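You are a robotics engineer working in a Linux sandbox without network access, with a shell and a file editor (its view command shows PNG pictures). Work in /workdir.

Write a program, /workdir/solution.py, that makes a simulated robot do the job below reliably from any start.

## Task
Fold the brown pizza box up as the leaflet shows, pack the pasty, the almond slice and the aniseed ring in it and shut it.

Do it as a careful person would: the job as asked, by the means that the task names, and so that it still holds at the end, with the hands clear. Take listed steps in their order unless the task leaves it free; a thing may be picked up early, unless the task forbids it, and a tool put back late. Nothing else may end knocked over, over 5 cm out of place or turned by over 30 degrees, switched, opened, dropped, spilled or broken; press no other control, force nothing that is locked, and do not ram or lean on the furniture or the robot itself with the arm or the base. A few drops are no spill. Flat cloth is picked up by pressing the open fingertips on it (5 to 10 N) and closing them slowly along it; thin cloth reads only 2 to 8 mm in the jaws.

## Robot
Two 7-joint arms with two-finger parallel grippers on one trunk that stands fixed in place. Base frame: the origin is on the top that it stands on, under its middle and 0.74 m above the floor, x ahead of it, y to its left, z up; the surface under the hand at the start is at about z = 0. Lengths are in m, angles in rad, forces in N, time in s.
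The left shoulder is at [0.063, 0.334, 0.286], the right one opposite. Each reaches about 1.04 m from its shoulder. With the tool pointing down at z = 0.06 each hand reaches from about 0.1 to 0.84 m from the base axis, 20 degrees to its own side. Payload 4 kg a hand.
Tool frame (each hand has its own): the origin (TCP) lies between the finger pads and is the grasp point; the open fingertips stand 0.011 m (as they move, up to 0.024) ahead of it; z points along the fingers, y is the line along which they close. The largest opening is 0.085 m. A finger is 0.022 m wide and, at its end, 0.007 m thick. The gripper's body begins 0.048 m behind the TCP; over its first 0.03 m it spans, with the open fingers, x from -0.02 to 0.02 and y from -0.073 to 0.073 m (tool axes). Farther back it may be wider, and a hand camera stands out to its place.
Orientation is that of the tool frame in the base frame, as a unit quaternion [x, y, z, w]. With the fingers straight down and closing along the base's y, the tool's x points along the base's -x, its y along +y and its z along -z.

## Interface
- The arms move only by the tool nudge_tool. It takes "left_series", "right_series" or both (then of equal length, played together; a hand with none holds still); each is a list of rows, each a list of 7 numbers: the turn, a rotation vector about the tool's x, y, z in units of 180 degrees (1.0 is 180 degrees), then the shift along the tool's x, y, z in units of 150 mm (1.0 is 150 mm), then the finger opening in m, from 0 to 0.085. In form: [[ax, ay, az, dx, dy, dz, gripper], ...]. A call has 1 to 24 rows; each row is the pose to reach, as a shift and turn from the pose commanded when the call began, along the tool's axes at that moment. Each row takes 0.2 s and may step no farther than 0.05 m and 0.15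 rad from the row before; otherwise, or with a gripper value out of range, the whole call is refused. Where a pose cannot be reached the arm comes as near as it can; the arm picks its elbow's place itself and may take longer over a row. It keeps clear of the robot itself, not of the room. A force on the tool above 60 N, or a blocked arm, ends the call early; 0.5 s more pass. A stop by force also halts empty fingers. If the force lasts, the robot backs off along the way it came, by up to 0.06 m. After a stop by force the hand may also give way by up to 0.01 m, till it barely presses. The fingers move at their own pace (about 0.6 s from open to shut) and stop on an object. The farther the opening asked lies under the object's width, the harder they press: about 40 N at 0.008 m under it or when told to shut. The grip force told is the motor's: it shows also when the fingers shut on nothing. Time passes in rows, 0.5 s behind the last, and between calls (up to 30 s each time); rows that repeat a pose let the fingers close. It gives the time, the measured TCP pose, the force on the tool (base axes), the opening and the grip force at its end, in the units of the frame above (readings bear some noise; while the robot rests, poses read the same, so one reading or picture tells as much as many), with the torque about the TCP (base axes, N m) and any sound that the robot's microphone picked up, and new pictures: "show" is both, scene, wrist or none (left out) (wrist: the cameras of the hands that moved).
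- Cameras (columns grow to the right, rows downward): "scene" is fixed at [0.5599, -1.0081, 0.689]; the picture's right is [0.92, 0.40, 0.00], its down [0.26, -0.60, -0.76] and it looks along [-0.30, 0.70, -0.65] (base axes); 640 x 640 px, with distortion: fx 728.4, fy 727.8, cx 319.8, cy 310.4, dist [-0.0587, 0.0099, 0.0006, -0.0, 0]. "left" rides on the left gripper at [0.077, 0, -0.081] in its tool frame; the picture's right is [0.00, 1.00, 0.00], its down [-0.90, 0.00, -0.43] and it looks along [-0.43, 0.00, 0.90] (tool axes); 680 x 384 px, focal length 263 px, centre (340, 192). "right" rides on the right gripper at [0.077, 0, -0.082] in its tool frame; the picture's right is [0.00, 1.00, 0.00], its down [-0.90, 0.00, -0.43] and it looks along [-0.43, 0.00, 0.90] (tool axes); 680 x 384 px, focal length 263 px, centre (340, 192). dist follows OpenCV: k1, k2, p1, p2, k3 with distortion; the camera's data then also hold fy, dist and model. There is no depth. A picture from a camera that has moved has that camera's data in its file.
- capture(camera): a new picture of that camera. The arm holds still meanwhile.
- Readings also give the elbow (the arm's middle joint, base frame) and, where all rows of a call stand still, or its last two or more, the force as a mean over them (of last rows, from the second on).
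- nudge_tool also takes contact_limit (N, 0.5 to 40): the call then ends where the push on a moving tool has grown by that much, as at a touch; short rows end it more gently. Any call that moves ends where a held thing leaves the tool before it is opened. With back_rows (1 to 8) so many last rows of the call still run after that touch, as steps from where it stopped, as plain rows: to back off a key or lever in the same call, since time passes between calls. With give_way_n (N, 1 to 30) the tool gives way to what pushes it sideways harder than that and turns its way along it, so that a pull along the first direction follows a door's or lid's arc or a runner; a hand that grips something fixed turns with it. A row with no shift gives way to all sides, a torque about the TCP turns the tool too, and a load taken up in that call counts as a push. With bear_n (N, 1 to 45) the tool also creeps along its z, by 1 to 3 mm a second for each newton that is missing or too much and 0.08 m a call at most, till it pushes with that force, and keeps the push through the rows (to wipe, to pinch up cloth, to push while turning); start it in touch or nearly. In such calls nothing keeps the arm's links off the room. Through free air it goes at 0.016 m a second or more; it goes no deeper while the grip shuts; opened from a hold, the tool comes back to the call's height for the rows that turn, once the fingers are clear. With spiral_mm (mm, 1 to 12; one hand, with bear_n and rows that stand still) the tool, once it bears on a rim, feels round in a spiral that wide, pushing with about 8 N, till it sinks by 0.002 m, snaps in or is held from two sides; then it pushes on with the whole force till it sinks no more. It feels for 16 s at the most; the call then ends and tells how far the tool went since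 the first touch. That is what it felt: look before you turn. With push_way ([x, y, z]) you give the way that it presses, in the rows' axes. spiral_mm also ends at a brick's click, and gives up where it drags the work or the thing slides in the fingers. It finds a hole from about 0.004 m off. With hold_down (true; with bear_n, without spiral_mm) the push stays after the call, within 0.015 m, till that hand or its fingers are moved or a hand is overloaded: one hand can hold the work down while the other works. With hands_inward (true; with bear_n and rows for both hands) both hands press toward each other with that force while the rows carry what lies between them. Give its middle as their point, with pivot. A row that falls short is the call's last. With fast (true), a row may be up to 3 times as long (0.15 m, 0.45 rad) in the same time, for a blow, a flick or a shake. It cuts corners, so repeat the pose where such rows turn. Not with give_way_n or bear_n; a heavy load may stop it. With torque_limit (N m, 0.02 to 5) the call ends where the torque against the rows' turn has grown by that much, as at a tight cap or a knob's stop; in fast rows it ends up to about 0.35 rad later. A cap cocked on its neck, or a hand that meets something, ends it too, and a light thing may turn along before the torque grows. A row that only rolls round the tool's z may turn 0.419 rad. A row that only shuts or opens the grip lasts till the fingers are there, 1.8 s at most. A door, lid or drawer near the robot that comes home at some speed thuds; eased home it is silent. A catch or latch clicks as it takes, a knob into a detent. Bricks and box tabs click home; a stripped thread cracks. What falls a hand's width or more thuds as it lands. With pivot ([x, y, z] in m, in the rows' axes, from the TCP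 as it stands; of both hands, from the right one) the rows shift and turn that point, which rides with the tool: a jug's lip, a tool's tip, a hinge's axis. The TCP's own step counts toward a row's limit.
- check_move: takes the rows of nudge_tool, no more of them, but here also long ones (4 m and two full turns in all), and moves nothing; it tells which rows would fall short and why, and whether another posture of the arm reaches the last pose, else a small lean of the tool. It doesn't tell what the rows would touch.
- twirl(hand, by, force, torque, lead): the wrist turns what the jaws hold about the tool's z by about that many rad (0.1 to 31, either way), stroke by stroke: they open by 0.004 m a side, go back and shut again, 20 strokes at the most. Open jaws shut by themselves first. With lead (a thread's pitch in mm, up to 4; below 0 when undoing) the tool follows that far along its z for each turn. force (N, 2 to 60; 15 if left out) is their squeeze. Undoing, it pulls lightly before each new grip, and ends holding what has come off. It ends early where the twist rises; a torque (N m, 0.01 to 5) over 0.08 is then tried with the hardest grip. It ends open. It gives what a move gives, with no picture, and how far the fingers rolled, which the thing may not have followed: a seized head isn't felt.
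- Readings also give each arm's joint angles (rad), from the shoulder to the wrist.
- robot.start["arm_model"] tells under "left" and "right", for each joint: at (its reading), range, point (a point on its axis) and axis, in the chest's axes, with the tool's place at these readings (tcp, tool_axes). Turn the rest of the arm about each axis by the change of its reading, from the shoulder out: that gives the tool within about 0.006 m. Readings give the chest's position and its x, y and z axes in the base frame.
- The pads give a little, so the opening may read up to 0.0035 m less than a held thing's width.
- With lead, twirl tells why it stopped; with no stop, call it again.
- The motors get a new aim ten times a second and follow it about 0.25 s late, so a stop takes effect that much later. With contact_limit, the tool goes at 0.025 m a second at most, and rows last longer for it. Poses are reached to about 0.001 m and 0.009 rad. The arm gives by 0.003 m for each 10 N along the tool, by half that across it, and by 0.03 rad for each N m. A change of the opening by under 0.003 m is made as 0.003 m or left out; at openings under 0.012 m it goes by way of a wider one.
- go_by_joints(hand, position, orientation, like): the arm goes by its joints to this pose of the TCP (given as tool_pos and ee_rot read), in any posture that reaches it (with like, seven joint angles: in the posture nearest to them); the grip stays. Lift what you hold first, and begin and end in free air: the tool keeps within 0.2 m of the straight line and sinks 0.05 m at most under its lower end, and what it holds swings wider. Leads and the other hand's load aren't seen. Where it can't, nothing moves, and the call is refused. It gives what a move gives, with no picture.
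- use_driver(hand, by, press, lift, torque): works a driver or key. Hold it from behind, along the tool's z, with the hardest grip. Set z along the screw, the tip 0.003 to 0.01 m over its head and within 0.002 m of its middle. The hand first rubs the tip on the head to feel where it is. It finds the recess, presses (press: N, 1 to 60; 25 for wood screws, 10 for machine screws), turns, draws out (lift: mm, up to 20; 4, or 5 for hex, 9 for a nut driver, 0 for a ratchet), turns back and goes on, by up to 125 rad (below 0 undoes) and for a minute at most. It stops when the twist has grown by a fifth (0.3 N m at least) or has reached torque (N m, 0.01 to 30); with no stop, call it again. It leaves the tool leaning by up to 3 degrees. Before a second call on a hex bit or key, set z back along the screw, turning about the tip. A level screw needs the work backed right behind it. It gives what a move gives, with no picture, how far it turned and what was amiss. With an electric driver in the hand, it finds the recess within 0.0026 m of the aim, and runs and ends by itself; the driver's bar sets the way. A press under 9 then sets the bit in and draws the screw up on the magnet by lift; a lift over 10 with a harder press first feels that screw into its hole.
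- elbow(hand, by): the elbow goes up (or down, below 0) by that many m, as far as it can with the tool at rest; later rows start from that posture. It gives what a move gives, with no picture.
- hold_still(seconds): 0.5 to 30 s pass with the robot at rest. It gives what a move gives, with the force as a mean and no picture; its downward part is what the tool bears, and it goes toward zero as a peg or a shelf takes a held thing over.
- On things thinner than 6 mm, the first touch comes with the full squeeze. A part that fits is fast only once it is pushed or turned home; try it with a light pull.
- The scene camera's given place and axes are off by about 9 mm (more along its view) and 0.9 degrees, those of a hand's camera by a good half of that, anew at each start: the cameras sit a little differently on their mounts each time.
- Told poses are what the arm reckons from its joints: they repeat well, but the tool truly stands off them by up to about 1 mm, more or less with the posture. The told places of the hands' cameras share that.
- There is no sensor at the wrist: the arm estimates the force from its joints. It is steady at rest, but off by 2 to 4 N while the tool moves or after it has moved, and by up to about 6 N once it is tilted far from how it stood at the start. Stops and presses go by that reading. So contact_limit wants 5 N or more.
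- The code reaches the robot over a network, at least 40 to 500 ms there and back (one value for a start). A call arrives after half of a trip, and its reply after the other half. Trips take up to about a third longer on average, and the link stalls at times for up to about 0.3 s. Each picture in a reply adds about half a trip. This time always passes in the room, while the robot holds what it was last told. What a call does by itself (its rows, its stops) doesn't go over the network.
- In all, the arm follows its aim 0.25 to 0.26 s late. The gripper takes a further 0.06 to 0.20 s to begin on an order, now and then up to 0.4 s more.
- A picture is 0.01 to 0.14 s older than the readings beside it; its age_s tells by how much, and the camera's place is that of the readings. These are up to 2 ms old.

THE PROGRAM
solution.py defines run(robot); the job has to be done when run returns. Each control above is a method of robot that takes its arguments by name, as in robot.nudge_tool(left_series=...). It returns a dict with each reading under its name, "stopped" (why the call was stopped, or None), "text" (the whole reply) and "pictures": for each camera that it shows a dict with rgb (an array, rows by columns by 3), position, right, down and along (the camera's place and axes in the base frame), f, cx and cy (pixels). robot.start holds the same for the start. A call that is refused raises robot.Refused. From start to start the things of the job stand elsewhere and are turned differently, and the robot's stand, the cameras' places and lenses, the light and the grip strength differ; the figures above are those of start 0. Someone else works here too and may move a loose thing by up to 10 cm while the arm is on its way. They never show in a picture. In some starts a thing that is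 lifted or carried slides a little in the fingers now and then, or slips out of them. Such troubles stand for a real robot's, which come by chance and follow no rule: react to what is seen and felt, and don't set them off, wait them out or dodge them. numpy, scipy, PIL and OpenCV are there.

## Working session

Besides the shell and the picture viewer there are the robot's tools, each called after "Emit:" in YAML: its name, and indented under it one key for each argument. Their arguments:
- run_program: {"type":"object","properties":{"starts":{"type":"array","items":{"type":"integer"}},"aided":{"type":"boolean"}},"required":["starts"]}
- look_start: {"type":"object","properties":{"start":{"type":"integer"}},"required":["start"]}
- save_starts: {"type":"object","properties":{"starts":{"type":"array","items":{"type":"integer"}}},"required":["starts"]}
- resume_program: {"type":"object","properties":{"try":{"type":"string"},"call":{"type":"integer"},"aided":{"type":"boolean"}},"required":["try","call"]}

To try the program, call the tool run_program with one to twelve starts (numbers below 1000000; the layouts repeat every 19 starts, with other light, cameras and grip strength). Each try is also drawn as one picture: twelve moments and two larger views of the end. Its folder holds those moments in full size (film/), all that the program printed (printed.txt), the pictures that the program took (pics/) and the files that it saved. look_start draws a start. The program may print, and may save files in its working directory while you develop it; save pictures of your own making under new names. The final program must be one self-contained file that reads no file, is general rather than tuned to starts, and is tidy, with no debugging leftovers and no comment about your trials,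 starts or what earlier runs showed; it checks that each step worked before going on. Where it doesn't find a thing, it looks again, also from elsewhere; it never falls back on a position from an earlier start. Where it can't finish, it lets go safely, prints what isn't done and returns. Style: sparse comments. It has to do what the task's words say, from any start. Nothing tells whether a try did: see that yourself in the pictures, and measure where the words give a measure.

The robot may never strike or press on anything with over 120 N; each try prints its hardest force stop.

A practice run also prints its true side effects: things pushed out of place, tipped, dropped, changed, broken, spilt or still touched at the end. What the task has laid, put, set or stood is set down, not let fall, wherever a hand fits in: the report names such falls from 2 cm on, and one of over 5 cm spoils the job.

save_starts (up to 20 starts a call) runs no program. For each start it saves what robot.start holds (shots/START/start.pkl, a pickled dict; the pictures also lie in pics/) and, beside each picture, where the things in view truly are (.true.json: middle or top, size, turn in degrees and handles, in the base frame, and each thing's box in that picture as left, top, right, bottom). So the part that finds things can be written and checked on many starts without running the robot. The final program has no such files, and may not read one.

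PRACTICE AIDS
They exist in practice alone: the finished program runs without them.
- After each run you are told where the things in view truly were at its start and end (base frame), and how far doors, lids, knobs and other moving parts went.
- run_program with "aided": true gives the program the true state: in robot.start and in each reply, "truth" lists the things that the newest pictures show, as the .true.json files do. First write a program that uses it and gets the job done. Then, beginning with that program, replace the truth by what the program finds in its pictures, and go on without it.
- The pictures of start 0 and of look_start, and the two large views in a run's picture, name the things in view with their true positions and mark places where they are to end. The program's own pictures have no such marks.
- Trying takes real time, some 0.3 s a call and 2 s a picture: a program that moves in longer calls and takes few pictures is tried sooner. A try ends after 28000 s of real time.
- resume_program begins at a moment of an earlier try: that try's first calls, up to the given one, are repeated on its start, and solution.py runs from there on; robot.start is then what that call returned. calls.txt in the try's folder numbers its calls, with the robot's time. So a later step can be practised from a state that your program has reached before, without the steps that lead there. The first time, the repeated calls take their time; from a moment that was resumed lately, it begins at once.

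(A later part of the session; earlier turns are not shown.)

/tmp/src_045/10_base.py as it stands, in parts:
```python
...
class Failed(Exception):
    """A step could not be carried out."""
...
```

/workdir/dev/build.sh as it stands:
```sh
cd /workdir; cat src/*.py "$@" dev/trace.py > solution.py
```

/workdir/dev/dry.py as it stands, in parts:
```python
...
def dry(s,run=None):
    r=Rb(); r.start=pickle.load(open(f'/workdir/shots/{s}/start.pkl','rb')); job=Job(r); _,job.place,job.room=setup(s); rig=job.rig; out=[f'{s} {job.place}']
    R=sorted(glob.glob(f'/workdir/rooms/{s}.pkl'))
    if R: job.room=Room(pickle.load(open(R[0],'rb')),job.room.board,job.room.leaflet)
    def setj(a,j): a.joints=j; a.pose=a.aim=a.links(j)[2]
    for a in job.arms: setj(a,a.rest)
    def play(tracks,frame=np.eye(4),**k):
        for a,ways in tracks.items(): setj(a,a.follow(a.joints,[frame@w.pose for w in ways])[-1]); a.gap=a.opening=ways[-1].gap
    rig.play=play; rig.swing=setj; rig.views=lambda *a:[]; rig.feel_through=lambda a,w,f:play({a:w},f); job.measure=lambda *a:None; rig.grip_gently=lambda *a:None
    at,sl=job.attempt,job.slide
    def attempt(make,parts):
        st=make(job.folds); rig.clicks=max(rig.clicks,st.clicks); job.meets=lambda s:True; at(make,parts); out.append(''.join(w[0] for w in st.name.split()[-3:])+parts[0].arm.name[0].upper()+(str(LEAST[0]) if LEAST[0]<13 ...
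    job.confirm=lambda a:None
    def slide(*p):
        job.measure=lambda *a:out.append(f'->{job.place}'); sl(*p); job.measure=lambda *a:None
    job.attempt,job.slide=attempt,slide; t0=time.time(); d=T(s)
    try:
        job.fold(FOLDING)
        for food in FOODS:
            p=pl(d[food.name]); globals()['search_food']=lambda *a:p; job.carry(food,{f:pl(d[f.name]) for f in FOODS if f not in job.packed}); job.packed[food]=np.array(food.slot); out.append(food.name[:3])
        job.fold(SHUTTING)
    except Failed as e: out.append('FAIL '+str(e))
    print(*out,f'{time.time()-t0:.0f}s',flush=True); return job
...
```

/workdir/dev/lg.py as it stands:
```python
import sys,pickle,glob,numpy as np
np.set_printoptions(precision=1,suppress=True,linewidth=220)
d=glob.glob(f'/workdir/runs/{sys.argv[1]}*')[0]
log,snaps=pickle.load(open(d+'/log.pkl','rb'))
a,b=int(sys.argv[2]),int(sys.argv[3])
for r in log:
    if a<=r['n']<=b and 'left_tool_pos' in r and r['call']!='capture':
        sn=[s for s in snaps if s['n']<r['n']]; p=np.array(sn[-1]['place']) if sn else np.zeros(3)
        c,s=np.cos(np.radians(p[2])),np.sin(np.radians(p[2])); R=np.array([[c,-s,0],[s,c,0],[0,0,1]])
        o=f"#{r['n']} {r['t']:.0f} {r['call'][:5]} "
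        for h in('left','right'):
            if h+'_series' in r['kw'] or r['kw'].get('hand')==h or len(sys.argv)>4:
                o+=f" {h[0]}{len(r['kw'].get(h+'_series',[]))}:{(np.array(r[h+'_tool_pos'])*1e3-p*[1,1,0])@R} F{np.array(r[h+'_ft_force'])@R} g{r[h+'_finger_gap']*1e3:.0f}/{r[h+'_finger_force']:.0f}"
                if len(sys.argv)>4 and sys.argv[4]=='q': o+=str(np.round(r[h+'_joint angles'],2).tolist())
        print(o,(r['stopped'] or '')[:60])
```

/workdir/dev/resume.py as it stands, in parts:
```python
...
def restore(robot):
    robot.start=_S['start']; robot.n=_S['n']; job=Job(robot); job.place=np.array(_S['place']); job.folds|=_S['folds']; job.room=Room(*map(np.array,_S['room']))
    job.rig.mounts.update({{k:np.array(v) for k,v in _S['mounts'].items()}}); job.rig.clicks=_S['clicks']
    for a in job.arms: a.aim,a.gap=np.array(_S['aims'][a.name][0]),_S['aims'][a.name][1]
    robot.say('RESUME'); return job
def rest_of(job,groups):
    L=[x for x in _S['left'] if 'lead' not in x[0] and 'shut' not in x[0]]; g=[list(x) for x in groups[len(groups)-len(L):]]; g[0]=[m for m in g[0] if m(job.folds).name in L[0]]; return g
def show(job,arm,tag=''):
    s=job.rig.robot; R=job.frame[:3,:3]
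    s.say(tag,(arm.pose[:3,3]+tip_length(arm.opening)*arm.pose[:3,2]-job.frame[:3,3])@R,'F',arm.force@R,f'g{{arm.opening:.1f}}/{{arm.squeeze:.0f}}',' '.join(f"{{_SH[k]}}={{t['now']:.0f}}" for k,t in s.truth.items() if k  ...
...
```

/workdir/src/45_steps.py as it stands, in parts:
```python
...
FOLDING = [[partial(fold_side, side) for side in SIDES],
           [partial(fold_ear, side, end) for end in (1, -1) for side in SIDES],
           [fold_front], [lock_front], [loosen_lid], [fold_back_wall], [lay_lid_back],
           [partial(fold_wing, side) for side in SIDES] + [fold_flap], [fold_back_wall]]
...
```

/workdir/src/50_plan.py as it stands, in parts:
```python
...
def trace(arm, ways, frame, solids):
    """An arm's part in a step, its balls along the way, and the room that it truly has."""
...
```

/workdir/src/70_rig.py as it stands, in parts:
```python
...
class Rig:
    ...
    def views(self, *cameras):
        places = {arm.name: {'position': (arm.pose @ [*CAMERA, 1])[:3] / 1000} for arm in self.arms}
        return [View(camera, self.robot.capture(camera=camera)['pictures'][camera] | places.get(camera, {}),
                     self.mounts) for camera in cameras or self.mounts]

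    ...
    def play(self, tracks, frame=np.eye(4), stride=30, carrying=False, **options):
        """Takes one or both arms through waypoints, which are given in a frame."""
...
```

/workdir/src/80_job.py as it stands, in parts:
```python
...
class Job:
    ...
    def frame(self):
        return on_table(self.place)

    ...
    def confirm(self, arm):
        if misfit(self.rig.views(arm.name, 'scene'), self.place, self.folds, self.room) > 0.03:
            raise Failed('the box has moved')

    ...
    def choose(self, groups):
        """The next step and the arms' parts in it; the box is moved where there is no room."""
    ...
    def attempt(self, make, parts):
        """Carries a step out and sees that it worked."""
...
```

Emit:
run_program:
  starts: [17,2,10,11,9,16]
  aided: true

```text
start 17: the program ran to its end; ended at 676 s after 333 calls; force stops 0; side effects: none; picture: runs/047_start17/film.png
truly, at the start (base frame, m): brown pizza box middle [0.06, -0.16, 0.002], turned -5.0 degrees; pasty middle [0.356, -0.493, 0.023], turned 82.0 degrees; brown pizza box inside top [0.06, -0.158, 0.003], turned -5.0 degrees; almond slice middle [0.273, -0.482, 0.023], turned 82.0 degrees; aniseed ring middle [0.189, -0.471, 0.022], turned 82.0 degrees; brown pizza box leaflet middle [0.412, -0.047, 0.133], turned -89.0 degrees; baking board middle [0.273, -0.482, 0.006], turned 82.0 degrees; brown pizza box right back ear middle [0.174, -0.059, 0.002], turned to 0.0 degrees (shut 90.0, open 0.0)
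truly, at the end (base frame, m): brown pizza box middle [0.437, 0.494, 0.002], turned 152.0 degrees; pasty middle [0.356, -0.493, 0.023], turned 82.0 degrees; brown pizza box inside top [0.436, 0.493, 0.003], turned 152.0 degrees; almond slice middle [0.273, -0.482, 0.023], turned 82.0 degrees; aniseed ring middle [0.189, -0.471, 0.022], turned 82.0 degrees; brown pizza box lid flap middle [0.293, 0.223, 0.066], turned to 0.3 degrees (shut 90.0, open 0.0); brown pizza box leaflet middle [0.412, -0.047, 0.133], turned -89.0 degrees; baking board middle [0.273, -0.482, 0.006], turned 82.0 degrees; brown pizza box left lid wing middle [0.422, 0.26, 0.033], turned to 0.1 degrees (shut 90.0, open 0.0); brown pizza box lid middle [0.338, 0.308, 0.033], turned to 15.1 degrees (shut 90.0, open 0.0); brown pizza box right lid wing middle [0.252, 0.351, 0.033], turned to 0.1 degrees (shut 90.0, open 0.0)
truly, parts that move: brown pizza box right back ear turns from 90 (shut) to 0 (open) degrees: 0 at the start, -69.6 to 151.7 on the way, 87.6 at the end; brown pizza box right lid wing turns from 90 (shut) to 0 (open) degrees: 0 at the start, 0 to 0.1 on the way, 0.1 at the end; brown pizza box lid flap turns from 90 (shut) to 0 (open) degrees: 0 at the start, 0 to 2.6 on the way, 0.3 at the end; brown pizza box lid turns from 90 (shut) to 0 (open) degrees: 0 at the start, -0.3 to 75.4 on the way, 15.1 at the end; brown pizza box back wall turns from 90 (shut) to 0 (open) degrees: -0 at the start, -0.2 to 37.4 on the way, 4 at the end; brown pizza box left back ear turns from 90 (shut) to 0 (open) degrees: 0 at the start, -69.5 to 148.3 on the way, 85.8 at the end; brown pizza box left lid wing turns from 90 (shut) to 0 (open) degrees: 0 at the start, 0 to 0.1 on the way, 0.1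 at the end; brown pizza box left side turns from 90 (shut) to 0 (open) degrees: 0 at the start, 0 to 157.7 on the way, 90.2 at the end
Stopped: the box has moved. Not done: fold the box, pack the pastries, shut the box.

start 2: the program ran to its end; ended at 556 s after 294 calls; force stops 0; side effects: none; picture: runs/047_start2/film.png
truly, at the start (base frame, m): brown pizza box middle [0.301, -0.355, 0.002], turned 60.0 degrees; pasty middle [0.693, -0.457, 0.023], turned 125.0 degrees; brown pizza box inside top [0.3, -0.354, 0.003], turned 60.0 degrees; almond slice middle [0.624, -0.505, 0.023], turned 125.0 degrees; aniseed ring middle [0.555, -0.553, 0.022], turned 125.0 degrees; brown pizza box leaflet middle [0.495, -0.156, 0.133], turned -54.0 degrees; brown pizza box left front ear middle [0.346, -0.502, 0.002], turned to 0.0 degrees (shut 90.0, open 0.0); brown pizza box inner wall middle [0.436, -0.432, 0.002], turned to 0.0 degrees (shut 90.0, open 0.0); brown pizza box wall top middle [0.417, -0.421, 0.002], turned to 0.0 degrees (shut 90.0, open 0.0); brown pizza box front wall middle [0.397, -0.41, 0.002], turned to -0.0 degrees (shut 90.0, open 0.0); brown pizza box right back ear middle [0.258, -0.209, 0.002], turned to 0.0 degrees (shut 90.0, open 0.0); baking board middle [0.624, -0.505, 0.006], turned 125.0 degrees; brown pizza box right side middle [0.354, -0.263, 0.002], turned to 0.0 degrees (shut 90.0, open 0.0); brown pizza box right lid wing middle [0.159, -0.162, 0.002], turned to 0.0 degrees (shut 90.0, open 0.0); brown pizza box left side middle [0.249, -0.447, 0.002], turned to 0.0 degrees (shut 90.0, open 0.0); brown pizza box right front ear middle [0.45, -0.319, 0.002], turned to 0.0 degrees (shut 90.0, open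 0.0)
truly, at the end (base frame, m): brown pizza box middle [0.33, -0.372, 0.002], turned 30.0 degrees; pasty middle [0.693, -0.457, 0.023], turned 125.0 degrees; brown pizza box inside top [0.33, -0.37, 0.003], turned 30.0 degrees; almond slice middle [0.624, -0.505, 0.023], turned 125.0 degrees; aniseed ring middle [0.555, -0.553, 0.022], turned 125.0 degrees; brown pizza box wall top middle [0.375, -0.448, 0.04], turned to 90.2 degrees (shut 90.0, open 0.0); brown pizza box front wall middle [0.377, -0.451, 0.021], turned to 89.2 degrees (shut 90.0, open 0.0); brown pizza box inner wall middle [0.373, -0.445, 0.021], turned to 88.8 degrees (shut 90.0, open 0.0); brown pizza box left side middle [0.256, -0.416, 0.021], turned to 90.4 degrees (shut 90.0, open 0.0); brown pizza box lid flap middle [0.175, -0.107, 0.065], turned to -0.2 degrees (shut 90.0, open 0.0); brown pizza box right side middle [0.405, -0.328, 0.021], turned to 90.3 degrees (shut 90.0, open 0.0); brown pizza box right lid wing middle [0.305, -0.138, 0.033], turned to 0.0 degrees (shut 90.0, open 0.0); brown pizza box left back ear middle [0.229, -0.327, 0.02], turned to 85.9 degrees (shut 90.0, open 0.0); brown pizza box leaflet middle [0.495, -0.156, 0.133], turned -54.0 degrees; brown pizza box right back ear middle [0.341, -0.261, 0.02], turned to 83.8 degrees (shut 90.0, open 0.0); brown pizza box lid middle [0.223, -0.189, 0.032], turned to 14.9 degrees (shut 90.0, open 0.0)
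truly, parts that move: brown pizza box left front ear turns from 90 (shut) to 0 (open) degrees: 0 at the start, -70.2 to 146.4 on the way, 89.5 at the end; brown pizza box inner wall turns from 90 (shut) to 0 (open) degrees: 0 at the start, 0 to 108.2 on the way, 88.8 at the end; brown pizza box wall top turns from 90 (shut) to 0 (open) degrees: 0 at the start, 0 to 97.6 on the way, 90.2 at the end; brown pizza box front wall turns from 90 (shut) to 0 (open) degrees: -0 at the start, -0 to 90.8 on the way, 89.2 at the end; brown pizza box right back ear turns from 90 (shut) to 0 (open) degrees: 0 at the start, -72 to 145 on the way, 83.8 at the end; brown pizza box right side turns from 90 (shut) to 0 (open) degrees: 0 at the start, 0 to 158.5 on the way, 90.3 at the end; brown pizza box right lid wing turns from 90 (shut) to 0 (open) degrees: 0 at the start, 0 to 0 on the way, 0 at the end; brown pizza box left side turns from 90 (shut) to 0 (open) degrees: 0 at the start, 0 to 157.9 on the way, 90.4 at the end
Stopped: the box has moved. Not done: fold the box, pack the pastries, shut the box.

start 10: the program ran to its end; ended at 596 s after 236 calls; force stops 0; side effects: none; picture: runs/047_start10/film.png
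truly, at the start (base frame, m): brown pizza box middle [0.169, 0.058, 0.002], turned -14.0 degrees; pasty middle [0.374, -0.266, 0.023], turned 99.0 degrees; brown pizza box inside top [0.169, 0.06, 0.003], turned -14.0 degrees; almond slice middle [0.292, -0.278, 0.023], turned 99.0 degrees; aniseed ring middle [0.208, -0.291, 0.022], turned 99.0 degrees; brown pizza box leaflet middle [0.454, 0.055, 0.133], turned -103.0 degrees; brown pizza box right side middle [0.271, 0.032, 0.002], turned to 0.0 degrees (shut 90.0, open 0.0); brown pizza box right back ear middle [0.298, 0.139, 0.002], turned to 0.0 degrees (shut 90.0, open 0.0); brown pizza box right front ear middle [0.243, -0.076, 0.002], turned to 0.0 degrees (shut 90.0, open 0.0)
truly, at the end (base frame, m): brown pizza box middle [0.332, 0.359, 0.002], turned -38.0 degrees; pasty middle [0.374, -0.266, 0.023], turned 99.0 degrees; brown pizza box inside top [0.333, 0.36, 0.003], turned -38.0 degrees; almond slice middle [0.292, -0.278, 0.023], turned 99.0 degrees; aniseed ring middle [0.208, -0.291, 0.022], turned 99.0 degrees; brown pizza box leaflet middle [0.454, 0.055, 0.133], turned -103.0 degrees; brown pizza box right front ear middle [0.326, 0.247, 0.022], turned to 82.7 degrees (shut 90.0, open 0.0); brown pizza box inner wall middle [0.236, 0.237, 0.01], turned to -0.9 degrees (shut 90.0, open 0.0); brown pizza box wall top middle [0.25, 0.254, 0.008], turned to -1.4 degrees (shut 90.0, open 0.0); brown pizza box right side middle [0.401, 0.304, 0.021], turned to 85.5 degrees (shut 90.0, open 0.0); brown pizza box front wall middle [0.264, 0.272, 0.004], turned to 8.9 degrees (shut 90.0, open 0.0); brown pizza box left front ear middle [0.226, 0.328, 0.022], turned to 86.2 degrees (shut 90.0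, open 0.0); baking board middle [0.292, -0.278, 0.006], turned 99.0 degrees; brown pizza box right back ear middle [0.44, 0.389, 0.022], turned to 84.5 degrees (shut 90.0, open 0.0)
truly, parts that move: brown pizza box right side turns from 90 (shut) to 0 (open) degrees: 0 at the start, 0 to 157.4 on the way, 85.5 at the end; brown pizza box right back ear turns from 90 (shut) to 0 (open) degrees: 0 at the start, -68.2 to 145.7 on the way, 84.5 at the end; brown pizza box right front ear turns from 90 (shut) to 0 (open) degrees: 0 at the start, -68.3 to 142.8 on the way, 82.7 at the end; brown pizza box right lid wing turns from 90 (shut) to 0 (open) degrees: 0 at the start, 0 to 0 on the way, 0 at the end; brown pizza box back wall turns from 90 (shut) to 0 (open) degrees: -0 at the start, -0 to 0.3 on the way, 0.2 at the end; brown pizza box lid turns from 90 (shut) to 0 (open) degrees: 0 at the start, -0.3 to 0 on the way, -0.3 at the end; brown pizza box left back ear turns from 90 (shut) to 0 (open) degrees: 0 at the start, -65.7 to 146.4 on the way, 84.8 at the end; brown pizza box lid flap turns from 90 (shut) to 0 (open) degrees: 0 at the start, 0 to 0 on the way, 0 at the end
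Stopped: the box is not in sight. Not done: fold the box, pack the pastries, shut the box.

start 11: the program ran to its end; ended at 637 s after 335 calls; force stops 0; side effects: none; picture: runs/047_start11/film.png
truly, at the start (base frame, m): brown pizza box middle [0.263, -0.429, 0.002], turned 18.0 degrees; pasty middle [0.459, -0.672, 0.023], turned -24.0 degrees; brown pizza box inside top [0.263, -0.427, 0.003], turned 18.0 degrees; almond slice middle [0.492, -0.596, 0.023], turned -24.0 degrees; aniseed ring middle [0.526, -0.518, 0.022], turned -24.0 degrees; baking board middle [0.492, -0.596, 0.006], turned -24.0 degrees; brown pizza box leaflet middle [0.573, -0.255, 0.133], turned -39.0 degrees; brown pizza box right front ear middle [0.397, -0.503, 0.002], turned to 0.0 degrees (shut 90.0, open 0.0); brown pizza box inner wall middle [0.31, -0.576, 0.002], turned to 0.0 degrees (shut 90.0, open 0.0); brown pizza box wall top middle [0.303, -0.556, 0.002], turned to 0.0 degrees (shut 90.0, open 0.0); brown pizza box front wall middle [0.297, -0.534, 0.002], turned to -0.0 degrees (shut 90.0, open 0.0); brown pizza box right lid wing middle [0.289, -0.191, 0.002], turned to 0.0 degrees (shut 90.0, open 0.0); brown pizza box right side middle [0.364, -0.397, 0.002], turned to 0.0 degrees (shut 90.0, open 0.0); brown pizza box left front ear middle [0.196, -0.567, 0.002], turned to 0.0 degrees (shut 90.0, open 0.0); brown pizza box right back ear middle [0.331, -0.292, 0.002], turned to 0.0 degrees (shut 90.0, open 0.0); brown pizza box lid flap middle [0.168, -0.126, 0.002], turned to 0.0 degrees (shut 90.0, open 0.0)
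truly, at the end (base frame, m): brown pizza box middle [0.301, -0.358, 0.002], turned 24.0 degrees; pasty middle [0.459, -0.672, 0.023], turned -24.0 degrees; brown pizza box inside top [0.3, -0.357, 0.003], turned 24.0 degrees; almond slice middle [0.492, -0.596, 0.023], turned -24.0 degrees; aniseed ring middle [0.526, -0.518, 0.022], turned -24.0 degrees; brown pizza box wall top middle [0.337, -0.439, 0.04], turned to 88.0 degrees (shut 90.0, open 0.0); brown pizza box front wall middle [0.338, -0.442, 0.021], turned to 89.2 degrees (shut 90.0, open 0.0); brown pizza box lid flap middle [0.177, -0.078, 0.067], turned to 0.7 degrees (shut 90.0, open 0.0); brown pizza box left side middle [0.222, -0.393, 0.021], turned to 90.4 degrees (shut 90.0, open 0.0); brown pizza box right lid wing middle [0.303, -0.124, 0.034], turned to 0.0 degrees (shut 90.0, open 0.0); baking board middle [0.492, -0.596, 0.006], turned -24.0 degrees; brown pizza box right side middle [0.38, -0.323, 0.021], turned to 90.3 degrees (shut 90.0, open 0.0); brown pizza box lid middle [0.216, -0.165, 0.033], turned to 15.4 degrees (shut 90.0, open 0.0); brown pizza box left back ear middle [0.206, -0.303, 0.02], turned to 87.1 degrees (shut 90.0, open 0.0)
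truly, parts that move: brown pizza box right front ear turns from 90 (shut) to 0 (open) degrees: 0 at the start, -73.1 to 142.3 on the way, 89.5 at the end; brown pizza box inner wall turns from 90 (shut) to 0 (open) degrees: 0 at the start, 0 to 108.6 on the way, 90.9 at the end; brown pizza box wall top turns from 90 (shut) to 0 (open) degrees: 0 at the start, 0 to 96.9 on the way, 88 at the end; brown pizza box front wall turns from 90 (shut) to 0 (open) degrees: -0 at the start, -0 to 90.8 on the way, 89.2 at the end; brown pizza box right lid wing turns from 90 (shut) to 0 (open) degrees: 0 at the start, 0 to 0.1 on the way, 0 at the end; brown pizza box right side turns from 90 (shut) to 0 (open) degrees: 0 at the start, 0 to 159.2 on the way, 90.3 at the end; brown pizza box left front ear turns from 90 (shut) to 0 (open) degrees: 0 at the start, -60.6 to 147.1 on the way, 89.5 at the end; brown pizza box right back ear turns from 90 (shut) to 0 (open) degrees: 0 at the start, -73.1 to 148.6 on the way, 86 at the end
Stopped: the box has moved. Not done: fold the box, pack the pastries, shut the box.

start 9: the program ran to its end; ended at 909 s after 382 calls; force stops 1, the hardest at 60 N; side effects: none; picture: runs/047_start9/film.png
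truly, at the start (base frame, m): brown pizza box middle [0.176, -0.214, 0.002], turned 34.0 degrees; pasty middle [0.452, -0.436, 0.023], turned 148.0 degrees; brown pizza box inside top [0.175, -0.213, 0.003], turned 34.0 degrees; almond slice middle [0.408, -0.507, 0.023], turned 148.0 degrees; aniseed ring middle [0.362, -0.579, 0.022], turned 148.0 degrees; brown pizza box leaflet middle [0.482, -0.092, 0.133], turned -45.0 degrees; baking board middle [0.408, -0.507, 0.006], turned 148.0 degrees; brown pizza box inner wall middle [0.262, -0.343, 0.002], turned to 0.0 degrees (shut 90.0, open 0.0); brown pizza box wall top middle [0.25, -0.325, 0.002], turned to 0.0 degrees (shut 90.0, open 0.0); brown pizza box right side middle [0.263, -0.155, 0.002], turned to 0.0 degrees (shut 90.0, open 0.0); brown pizza box right front ear middle [0.325, -0.248, 0.002], turned to 0.0 degrees (shut 90.0, open 0.0); brown pizza box front wall middle [0.237, -0.306, 0.002], turned to -0.0 degrees (shut 90.0, open 0.0); brown pizza box right back ear middle [0.202, -0.064, 0.002], turned to 0.0 degrees (shut 90.0, open 0.0)
truly, at the end (base frame, m): brown pizza box middle [0.235, -0.414, 0.002], turned 1.0 degrees; pasty middle [0.453, -0.437, 0.023], turned 149.0 degrees; brown pizza box inside top [0.235, -0.412, 0.003], turned 1.0 degrees; almond slice middle [0.41, -0.509, 0.023], turned 149.0 degrees; aniseed ring middle [0.365, -0.581, 0.022], turned 149.0 degrees; brown pizza box wall top middle [0.237, -0.503, 0.04], turned to 88.8 degrees (shut 90.0, open 0.0); brown pizza box right side middle [0.321, -0.412, 0.021], turned to 90.2 degrees (shut 90.0, open 0.0); brown pizza box right front ear middle [0.3, -0.501, 0.02], turned to 89.5 degrees (shut 90.0, open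 0.0); baking board middle [0.41, -0.509, 0.006], turned 149.0 degrees; brown pizza box inner wall middle [0.237, -0.499, 0.021], turned to 90.1 degrees (shut 90.0, open 0.0); brown pizza box front wall middle [0.237, -0.506, 0.021], turned to 89.2 degrees (shut 90.0, open 0.0); brown pizza box right back ear middle [0.298, -0.323, 0.02], turned to 85.6 degrees (shut 90.0, open 0.0); brown pizza box left front ear middle [0.174, -0.504, 0.021], turned to 89.5 degrees (shut 90.0, open 0.0); brown pizza box leaflet middle [0.482, -0.092, 0.133], turned -45.0 degrees; brown pizza box lid flap middle [0.228, -0.118, 0.072], turned to 61.0 degrees (shut 90.0, open 0.0); brown pizza box left side middle [0.148, -0.416, 0.021], turned to 88.7 degrees (shut 90.0, open 0.0)
truly, parts that move: brown pizza box inner wall turns from 90 (shut) to 0 (open) degrees: 0 at the start, 0 to 109.4 on the way, 90.1 at the end; brown pizza box wall top turns from 90 (shut) to 0 (open) degrees: 0 at the start, 0 to 97.8 on the way, 88.8 at the end; brown pizza box right side turns from 90 (shut) to 0 (open) degrees: 0 at the start, 0 to 158.4 on the way, 90.2 at the end; brown pizza box right front ear turns from 90 (shut) to 0 (open) degrees: 0 at the start, -71.8 to 145.7 on the way, 89.5 at the end; brown pizza box front wall turns from 90 (shut) to 0 (open) degrees: -0 at the start, -0 to 90.3 on the way, 89.2 at the end; brown pizza box right back ear turns from 90 (shut) to 0 (open) degrees: 0 at the start, -71.8 to 148.2 on the way, 85.6 at the end; brown pizza box right lid wing turns from 90 (shut) to 0 (open) degrees: 0 at the start, 0 to 0.2 on the way, 0.1 at the end; brown pizza box left front ear turns from 90 (shut) to 0 (open) degrees: 0 at the start, -71.7 to 166.8 on the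 way, 89.5 at the end
Stopped: could not fold up the back wall. Not done: fold the box, pack the pastries, shut the box.

start 16: the program ran to its end; ended at 478 s after 213 calls; force stops 0; side effects: none; picture: runs/047_start16/film.png
truly, at the start (base frame, m): brown pizza box middle [0.189, -0.168, 0.002], turned 20.0 degrees; pasty middle [0.276, -0.525, 0.023], turned -41.0 degrees; brown pizza box inside top [0.188, -0.166, 0.003], turned 20.0 degrees; almond slice middle [0.331, -0.462, 0.023], turned -41.0 degrees; aniseed ring middle [0.386, -0.398, 0.022], turned -41.0 degrees; brown pizza box leaflet middle [0.442, -0.05, 0.133], turned -55.0 degrees; brown pizza box right side middle [0.288, -0.132, 0.002], turned to 0.0 degrees (shut 90.0, open 0.0); brown pizza box right back ear middle [0.25, -0.029, 0.002], turned to 0.0 degrees (shut 90.0, open 0.0); brown pizza box right front ear middle [0.326, -0.237, 0.002], turned to 0.0 degrees (shut 90.0, open 0.0); brown pizza box right lid wing middle [0.205, 0.071, 0.002], turned to 0.0 degrees (shut 90.0, open 0.0); baking board middle [0.331, -0.462, 0.006], turned -41.0 degrees; brown pizza box back wall middle [0.151, -0.064, 0.002], turned to -0.0 degrees (shut 90.0, open 0.0); brown pizza box front wall middle [0.226, -0.272, 0.002], turned to -0.0 degrees (shut 90.0, open 0.0); brown pizza box lid middle [0.115, 0.036, 0.002], turned to 0.0 degrees (shut 90.0, open 0.0); brown pizza box wall top middle [0.234, -0.293, 0.002], turned to 0.0 degrees (shut 90.0, open 0.0); brown pizza box inner wall middle [0.241, -0.314, 0.002], turned to 0.0 degrees (shut 90.0, open 0.0)
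truly, at the end (base frame, m): brown pizza box middle [0.248, -0.168, 0.002], turned 48.0 degrees; pasty middle [0.276, -0.525, 0.023], turned -41.0 degrees; brown pizza box inside top [0.247, -0.167, 0.003], turned 48.0 degrees; almond slice middle [0.331, -0.462, 0.023], turned -41.0 degrees; aniseed ring middle [0.386, -0.398, 0.022], turned -41.0 degrees; brown pizza box leaflet middle [0.442, -0.05, 0.133], turned -55.0 degrees; baking board middle [0.331, -0.462, 0.006], turned -41.0 degrees; brown pizza box right back ear middle [0.224, -0.059, 0.021], turned to 85.1 degrees (shut 90.0, open 0.0); brown pizza box right lid wing middle [0.149, 0.05, 0.002], turned to 0.1 degrees (shut 90.0, open 0.0); brown pizza box right side middle [0.306, -0.103, 0.021], turned to 89.3 degrees (shut 90.0, open 0.0); brown pizza box left front ear middle [0.273, -0.275, 0.021], turned to 85.4 degrees (shut 90.0, open 0.0); brown pizza box back wall middle [0.166, -0.094, 0.002], turned to 0.2 degrees (shut 90.0, open 0.0); brown pizza box lid middle [0.087, -0.024, 0.002], turned to -0.3 degrees (shut 90.0, open 0.0); brown pizza box inner wall middle [0.364, -0.271, 0.002], turned to 0.0 degrees (shut 90.0, open 0.0); brown pizza box wall top middle [0.348, -0.257, 0.002], turned to -0.2 degrees (shut 90.0, open 0.0); brown pizza box left back ear middle [0.138, -0.156, 0.021], turned to 84.7 degrees (shut 90.0, open 0.0)
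truly, parts that move: brown pizza box right side turns from 90 (shut) to 0 (open) degrees: 0 at the start, 0 to 158.4 on the way, 89.3 at the end; brown pizza box right back ear turns from 90 (shut) to 0 (open) degrees: 0 at the start, -71.6 to 146.7 on the way, 85.1 at the end; brown pizza box right front ear turns from 90 (shut) to 0 (open) degrees: 0 at the start, -71.7 to 147.5 on the way, 85.5 at the end; brown pizza box right lid wing turns from 90 (shut) to 0 (open) degrees: 0 at the start, 0 to 0.1 on the way, 0.1 at the end; brown pizza box back wall turns from 90 (shut) to 0 (open) degrees: -0 at the start, -0.2 to 0.3 on the way, 0.2 at the end; brown pizza box front wall turns from 90 (shut) to 0 (open) degrees: -0 at the start, -0 to 0.9 on the way, 0.9 at the end; brown pizza box lid turns from 90 (shut) to 0 (open) degrees: 0 at the start, -0.3 to 0.1 on the way, -0.3 at the end; brown pizza box wall top turns from 90 (shut) to 0 (open) degrees: 0 at the start, -0.2 to 0 on the way, -0.2 at the end
Stopped: the box is not in sight. Not done: fold the box, pack the pastries, shut the box.
```

```bash
cd /workdir; sed -i 's/np.array(food.slot)/np.r_[food.slot,0]/' dev/dry.py; cat > dev/tr.sh <<'EOF'
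# unusual lines of a trace with the line before
for d in "$@"; do echo "== $d"; grep -B1 "EXC\|False\|REFUSED\|stopped\|reach\|Trace\|Error" /workdir/runs/$d/trace.txt | grep -v "^--\|EXC in attempt Failed('could not\|EXC in confirm" | cut -c1-${W:-190} | head -${N:-14}; done
EOF
N=6 sh dev/tr.sh 047_start17 047_start2 047_start11; sh dev/tr.sh 047_start10 047_start16; N=40 sh dev/tr.sh 047_start9
```

```text
== 047_start17
#266 593s STEP crease the left wing l:at[-120.  190.] tilt13@-112 cam-89 r:at[ 18. 250.] tilt38@60 cam60
#275 610s   EXC in attempt Failed('the box has moved')
#280 613s STEP crease the left wing l:at[-120.  190.] tilt13@-112 cam-89 r:at[ 18. 250.] tilt38@60 cam60
#288 622s   EXC in attempt Failed('the box has moved')
#293 625s STEP crease the left wing l:at[-120.  190.] tilt13@-112 cam-89 r:at[ 18. 250.] tilt38@60 cam60
#301 634s   EXC in attempt Failed('the box has moved')
== 047_start2
#228 477s STEP crease the right wing r:at[120. 190.] tilt5@-0 cam-90 l:at[-30. 235.] tilt38@150 cam150
#237 497s   EXC in attempt Failed('the box has moved')
#242 500s STEP crease the right wing r:at[120. 190.] tilt5@-0 cam-90 l:at[-30. 235.] tilt38@150 cam150
#250 508s   EXC in attempt Failed('the box has moved')
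#255 511s STEP crease the right wing r:at[120. 190.] tilt5@-0 cam-90 l:at[-30. 235.] tilt38@150 cam150
#263 519s   EXC in attempt Failed('the box has moved')
== 047_start11
#23 85s STEP fold up the right side r:at[133.   0.] tilt13@-68 cam-91 l:at[ 0. 50.] tilt38@90 cam180 [0.3 8N] [0.8 14N] [0.4 15N] [-0.2 21N]
#45 127s     False [ 263.6 -429.7   17.2] err[ 1.6 -0.7  0.3] rs=116(89) rfe=-40(-24)
#267 559s STEP crease the right wing r:at[120. 190.] tilt5@-0 cam90 l:at[-30. 235.] tilt38@150 cam-120
#278 580s   EXC in attempt Failed('the box has moved')
#283 582s STEP crease the right wing r:at[120. 190.] tilt5@-0 cam90 l:at[-30. 235.] tilt38@150 cam-120
#291 590s   EXC in attempt Failed('the box has moved')
== 047_start10
#47 132s SLIDE
#56 178s   EXC in slide Failed('the arms find no free way')
#56 178s   EXC in choose Failed('the arms find no free way')
#69 202s SLIDE
#76 236s   EXC in slide Failed('the arms find no free way')
#76 236s   EXC in choose Failed('the arms find no free way')
#217 541s   look right 400
#222 558s   EXC in measure Failed('the box is not in sight')
#222 558s   EXC in attempt Failed('the box is not in sight')
#229 572s   look left 400
#233 586s   EXC in measure Failed('the box is not in sight')
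== 047_start16
#196 432s   look right 400
#200 447s   EXC in measure Failed('the box is not in sight')
#200 447s   EXC in attempt Failed('the box is not in sight')
#207 459s   look left 400
#210 469s   EXC in measure Failed('the box is not in sight')
== 047_start9
#207 524s STEP lift the lid off the table l:at[ 35. 344.] tilt5@90 cam-0 r:at[25.  0.] tilt20@-0 cam0 [-0.3 8N] [1.1 7N]
#226 554s     False [ 247.2 -397.1    8. ] err[-0.8  0.4 -0.3] bw=2(-0) lid=2(4) lbe=70(11)
#247 582s STEP fold up the back wall l:at[  0. 343.] tilt44@90 cam180 r:at[ -0. -50.] tilt20@-90 cam-90
#258 608s   ! stopped in row 22 (right hand): the force on the tool passed its limit at 60 N (the readings are from after the stop); the commanded pose is now the m
#263 610s   look right 400
#264 610s REFUSED go_by_joints it found no way there; nothing moved
#268 632s   look left 400
#272 651s     False [ 251.1 -413.2    7.7] err[-0.1  0.8 -0.2] bw=-27(-0) lid=66(27) flap=0(61) lbe=67(11)
#315 771s   look left 400
#319 790s     False [ 235.6 -413.2    1.3] err[ 0.4  0.5 -0. ] bw=-22(-0) lid=48(16) flap=0(46) lbe=66(11)
#323 797s STEP fold up the back wall l:at[  9. 332.] tilt49@124 cam18 r:at[ -0. -50.] tilt20@-90 cam-90
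#341 835s     False [ 235.4 -413.1    1.3] err[0.  0.8 0. ] bw=-30 lid=61(19) flap=0(61)
#345 841s STEP fold up the back wall l:at[  9. 312.] tilt49@124 cam18 r:at[ -0. -50.] tilt20@-90 cam-90
#360 864s     False [ 235.5 -413.1    1.2] err[ 0.1  1.1 -0. ] bw=-30 lid=60(19) flap=0(61)
#364 870s STEP fold up the back wall l:at[  9. 312.] tilt49@124 cam18 r:at[ -0. -50.] tilt20@-90 cam-90
#379 893s     False [ 235.3 -413.1    1.2] err[-0.1  1.1 -0. ] bw=-30 lid=61(19) flap=0(61)
```

```bash
cd /workdir && export OMP_NUM_THREADS=1; grep -A8 "roll in" runs/047_start10/trace.txt | cut -c1-200 | head -5;  grep -A8 "roll in" runs/047_start16/trace.txt | cut -c1-200 | head -3; sed -n '2,32p' runs/047_start9/trace.txt | cut -c1-170; python dev/mr.py 047_start10 208 | cut -c1-420 | tail -n 2
```

```text
#191 484s STEP roll in the front wall r:at[   0. -181.] tilt15@-90 cam0 l:at[-12.  43.] tilt20@120 cam120 [0.4 7N] [1.0 10N] g0.0 g0.0
#212 524s   look left 400
#217 541s   look right 400
#222 558s   EXC in measure Failed('the box is not in sight')
#222 558s   EXC in attempt Failed('the box is not in sight')
#171 377s STEP roll in the front wall r:at[   0. -181.] tilt15@-90 cam0 l:at[-12.  43.] tilt38@120 cam120 [0.2 9N] [2.1 8N] g0.0 g0.0
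#192 417s   look left 400
#196 432s   look right 400
#23 87s STEP fold up the right side l:at[133.  25.] tilt24@79 cam-88 r:at[ 13. -43.] tilt38@-60 cam-60 [0.3 9N] [0.2 12N] [0.1 13N] [-2.3 20N]
#45 133s     True [ 177.6 -214.8   34.6] err[ 2.6  0.4 -0. ] rs=98(93)
#45 133s SLIDE
#58 176s     [ 193.2 -140.2   34.4] err[ 1.2 -0.7 -0.3] 
#58 176s STEP fold up the left side l:at[-133.   25.] tilt13@112 cam-91 r:at[ 22. -25.] tilt38@-30 cam-30 [0.3 8N] [0.7 15N] [0.1 15N] [-2.1 21N]
#79 214s     True [ 192.3 -139.7   34.2] err[-0.2 -0.7 -0. ] ls=92
#79 214s STEP turn in the right back ear l:at[136. 118.] tilt0@-180 cam-90 r:at[ -0. -50.] tilt38@-90 cam-90
#96 245s     True [ 192.8 -139.2   33.8] err[ 0.3  0.  -0.4] rbe=90(86)
#96 245s STEP turn in the left back ear l:at[-136.  118.] tilt12@-90 cam-90 r:at[ -0. -50.] tilt38@-90 cam-90
#111 270s     True [ 214.  -148.6   28.3] err[-0.2 -0.6  0.2] lbe=76(11)
#111 270s STEP turn in the right front ear r:at[ 136. -118.] tilt0@-180 cam-90 l:at[-22.  25.] tilt20@150 cam-120
#126 300s     True [ 214.9 -147.1   28.4] err[0.7 0.9 0.3] rfe=84 lbe=75(11)
#126 300s STEP turn in the left front ear l:at[-144. -118.] tilt25@-0 cam0 r:at[-12.  43.] tilt20@120 cam30
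#145 349s     True [ 216.4 -142.2   32.5] err[ 0.2 -0.7 -0. ] lfe=103(97) lbe=74(11)
#145 349s STEP roll in the front wall r:at[   0. -181.] tilt18@-56 cam3 l:at[13. 43.] tilt20@60 cam60
#152 371s   look left 400 [-0.3 10N] [1.1 7N] g9.4 g9.4
#171 420s   look left 400
#175 435s     True [ 217.1 -142.5   32.5] err[ 1.1 -1.   0.1] fw=92(90) wt=90(75) iw=90(104) lbe=73(11)
#175 435s STEP click the tabs home l:at[  0. -86.] tilt0@-180 cam0 r:at[-12.  43.] tilt20@120 cam30
#189 476s   ! heard: click, click
#193 478s     True [ 215.9 -143.2   32.4] err[-0.1 -1.7 -0. ] lbe=71(11)
#193 478s SLIDE
#207 524s     [ 246.9 -397.8    8.1] err[-0.8 -0.3 -0.1] lbe=71(11)
#207 524s STEP lift the lid off the table l:at[ 35. 344.] tilt5@90 cam-0 r:at[25.  0.] tilt20@-0 cam0 [-0.3 8N] [1.1 7N]
#226 554s     False [ 247.2 -397.1    8. ] err[-0.8  0.4 -0.3] bw=2(-0) lid=2(4) lbe=70(11)
#226 554s   EXC in attempt Failed('could not lift the lid off the table')
#230 558s STEP lift the lid off the table l:at[ 35. 344.] tilt5@90 cam-0 r:at[25.  0.] tilt20@-0 cam0 [-0.2 9N] [0.1 8N]
#247 582s     True [ 247.5 -397.4    8. ] err[-0.5  0.1 -0.2] bw=2(-0) lid=6(8) lbe=68(11)
#247 582s STEP fold up the back wall l:at[  0. 343.] tilt44@90 cam180 r:at[ -0. -50.] tilt20@-90 cam-90
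#258 608s   ! stopped in row 22 (right hand): the force on the tool passed its limit at 60 N (the readings are from after the stop); the commanded pose is now the m
#263 610s   look right 400
8 [331.26 357.88 -37.83] {'front wall': 18, 'rim': 90, 'inner wall': 90, 'right side': 90, 'right front ear': 90, 'right back ear': 129, 'left side': 90, 'left front ear': 90, 'left back ear': 95} doubt 0.09 misfit 0.0018 0.0826 [np.float64(0.01), np.float64(0.124), np.float64(1.778), np.float64(0.043), np.float64(0.142), np.float64(0.061), np.float64(0.141), np.float64(1.033)]
true [331.75 358.75 -38.16] {'right side': 85.5, 'right back ear': 84.5, 'right front ear': 82.7, 'left back ear': 84.8, 'left side': 86.6, 'front wall': 8.9, 'left front ear': 86.2, 'rim': -1.4}
```

View /tmp/o.png

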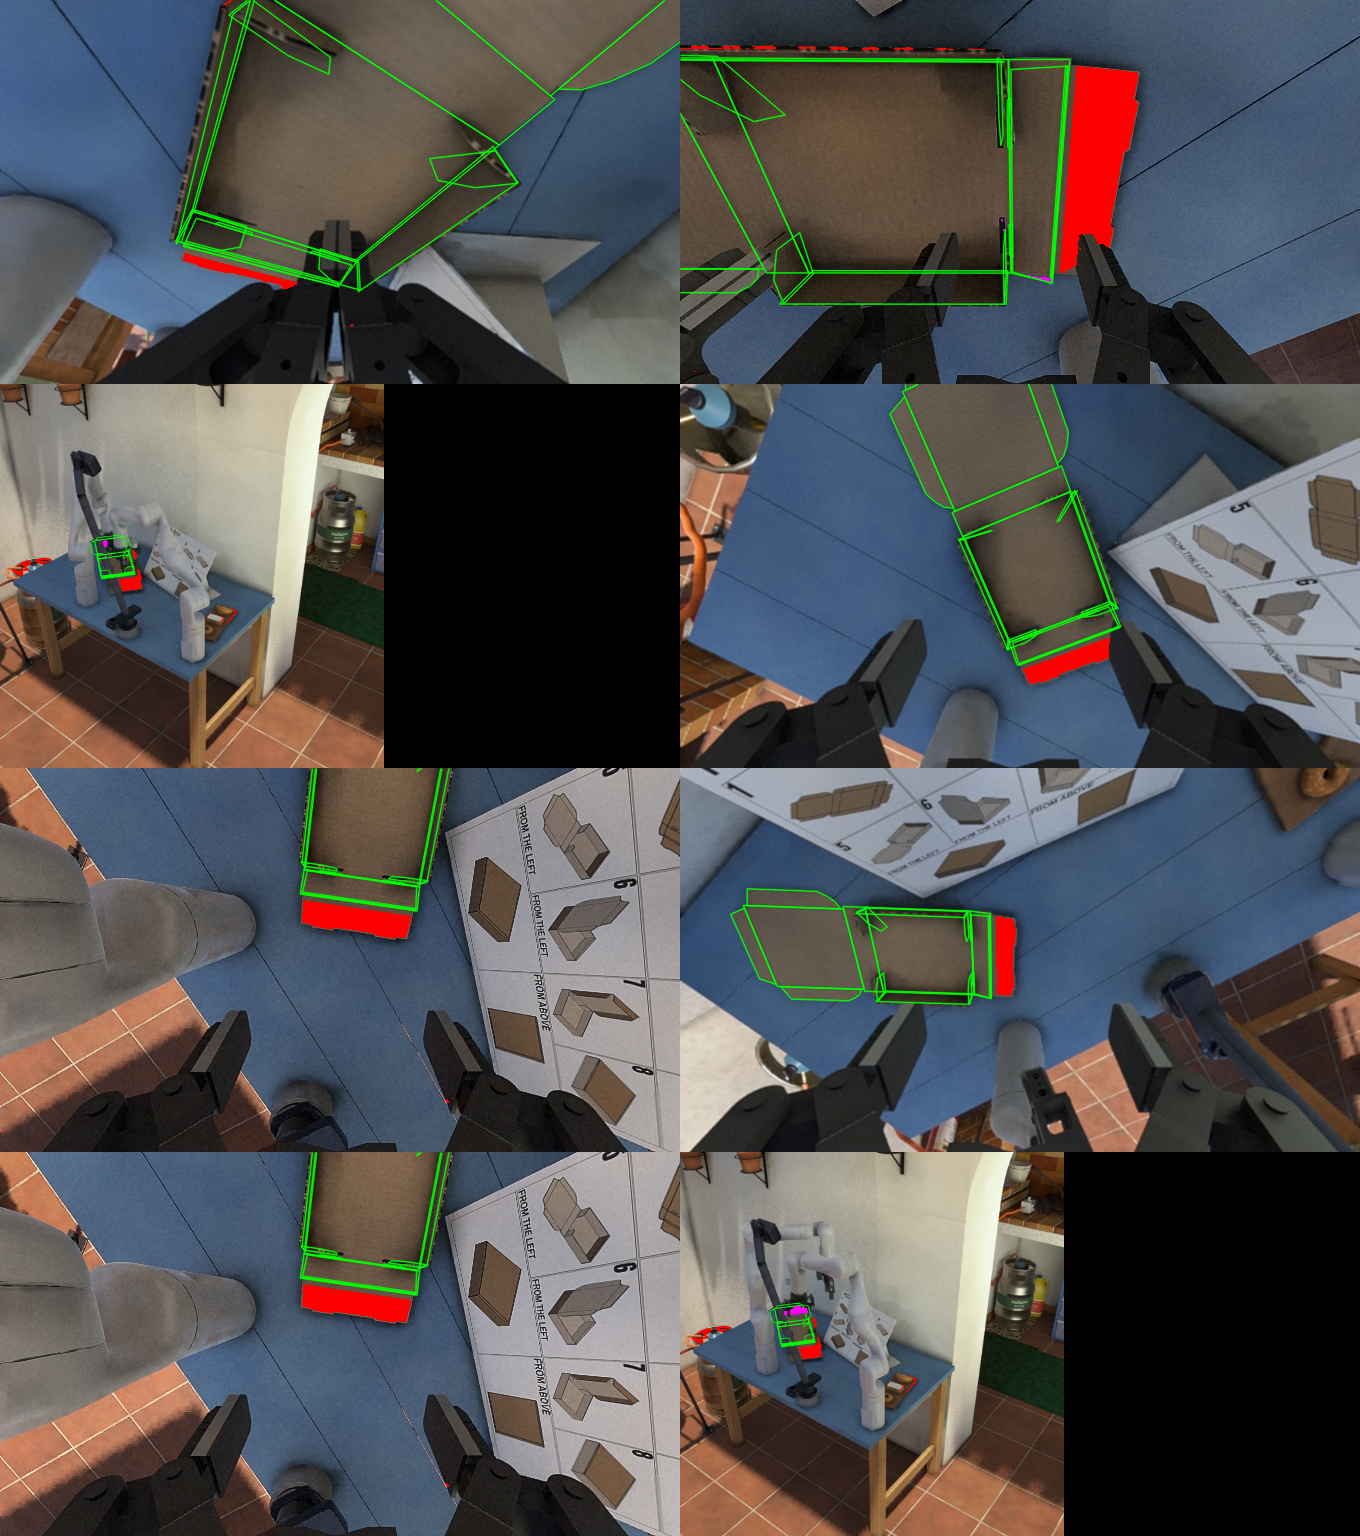

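```bash
cd /workdir && export OMP_NUM_THREADS=1
python dev/lg.py 047_start16 178 188 a | cut -c1-200; python dev/lg.py 047_start9 100 108 a | cut -c1-200;  python dev/lg.py 047_start9 215 223 a | cut -c1-200
cat > dev/x4.py <<'EOF'
_WATCH=('front wall','rim','inner wall')
class Done(Exception): pass
def run(robot):
    job=restore(robot); rig=job.rig; n=[0]; play=rig.play; ft=rig.feel_through
    def feel(arm,ways,frame):
        def slow(tracks,frame,**k):
            for w in tracks[arm]:
                play({arm:[w]},frame); show(job,arm,f'{w.at} {w.force} lead{(arm.aim-arm.pose)[:3,3]@job.frame[:3,:3]}')
        rig.play=slow; ft(arm,ways[:13],frame); raise Done
    rig.feel_through=feel
    try: job.attempt(*job.choose(rest_of(job,FOLDING)))
    except Done: rig.views()
EOF
python dev/resume.py 047_start16 171 dev/x4.py
```

```text
#178 389 nudge  l4:[-15.3  48.1  34.3] F[-0.2  0.6 -1.7] g0/30 r0:[   0.6 -157.9   88.3] F[-1.3 -1.6  1.4] g45/0 
#181 391 nudge  l4:[-14.9  48.4  27.8] F[ 1.6  4.2 34.9] g0/27 r0:[   0.6 -158.    88.5] F[-1.2 -1.6  1.2] g45/0 
#182 393 nudge  l0:[-14.9  48.4  27.8] F[ 1.7  4.3 34.5] g0/27 r4:[  -0.5 -158.6   23.5] F[-1.4 -0.7  9. ] g45/1 
#183 394 nudge  l0:[-14.9  48.4  27.8] F[ 1.5  4.2 34.6] g0/27 r4:[  -0.5 -149.    24.1] F[ 0.1 -7.5  4.6] g46/4 
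#184 400 nudge  l0:[-15.   48.4  27.8] F[ 1.7  4.2 34.8] g0/27 r24:[ -1.1 -88.1  87.6] F[-0.5 -0.5  1.7] g0/29 
#185 405 nudge  l0:[-15.2  48.2  27.8] F[ 1.4  4.2 34.7] g0/26 r24:[ -0.1 -77.4  34.6] F[-0.5 -0.7  1.8] g28/0 
#186 409 nudge  l0:[-15.2  48.3  27.8] F[ 1.4  4.  34.6] g0/27 r16:[  0.4 -83.3  29.1] F[-0.4 -0.8  1.3] g0/30 
#187 412 nudge  l0:[-15.3  48.2  27.8] F[ 1.5  3.9 34.6] g0/27 r11:[  0.4 -83.3  29.1] F[-0.5 -0.7  1.1] g0/30 
#188 415 nudge  l0:[-15.3  48.2  27.8] F[ 1.4  4.  34.7] g0/27 r11:[ -0.4 -96.1  99.4] F[ 0.6 -1.4  1.2] g60/0 
#102 256 nudge  l0:[-133.9  114.6   86. ] F[ 0.2 -0.4  0.4] g0/30 r4:[ -1.3 -56.1  34.8] F[ 2.1 -1.1  0.7] g0/31 
#105 258 nudge  l0:[-133.9  114.6   86. ] F[ 0.5 -0.3  0.4] g0/30 r4:[ -0.4 -55.7  28.1] F[ 5.1  0.2 25.9] g0/28 
#106 264 nudge  l24:[-60.7  87.7  36. ] F[-8.9 32.2  9.1] g0/30 r0:[  4.6 -67.9  29.4] F[  6.9 -18.9  33. ] g0/29 
#107 268 nudge  l18:[-65.  113.5  86.3] F[-0.9  0.3 -0.5] g0/29 r0:[  3.7 -62.9  28.1] F[  8.4 -10.4  26.8] g0/29 
#108 270 nudge  l0:[-64.8 112.9  85.6] F[-1.1 -0.1 -0.5] g0/30 r8:[ -0.8 -56.1 101. ] F[ 1.9 -2.3 -0.1] g0/32 
#215 538 nudge  l0:[ 34.4 319.3  88.4] F[-0.4 -0.6  0.7] g50/0 r4:[22.5 -0.1 35.4] F[1.  0.9 0.3] g0/28 
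#218 541 nudge  l0:[ 34.4 319.3  88.4] F[-0.3 -0.6  0.8] g50/0 r4:[22.2 -0.1 28.7] F[-0.4  0.4 24. ] g0/29 
#219 542 nudge  l4:[ 35.2 317.3  23.4] F[0.2 0.9 8.4] g50/2 r0:[22.2 -0.1 28.7] F[-0.3  0.6 24.1] g0/29 
#220 544 nudge  l3:[ 35.4 307.6  23.5] F[1.1 6.6 1.5] g50/4 r0:[22.2 -0.1 28.7] F[-0.2  0.4 24.1] g0/29 
#221 549 nudge  l24:[ 35.  292.6  90.2] F[-0.4 -0.  -0.5] g50/0 r0:[22.3 -0.2 28.7] F[-0.3 -0.5 23.9] g0/29 
#222 551 nudge  l6:[ 34.8 315.9 134. ] F[-0.5 -0.8 -2.1] g50/0 r0:[22.3 -0.2 28.7] F[ 0.  -0.6 24.2] g0/29 
#223 554 nudge  l0:[ 34.8 316.  133.6] F[-0.5 -0.9 -2.1] g50/0 r8:[ 23.    0.5 102.2] F[ 0.7 -0.9 -2. ] g0/28 
```

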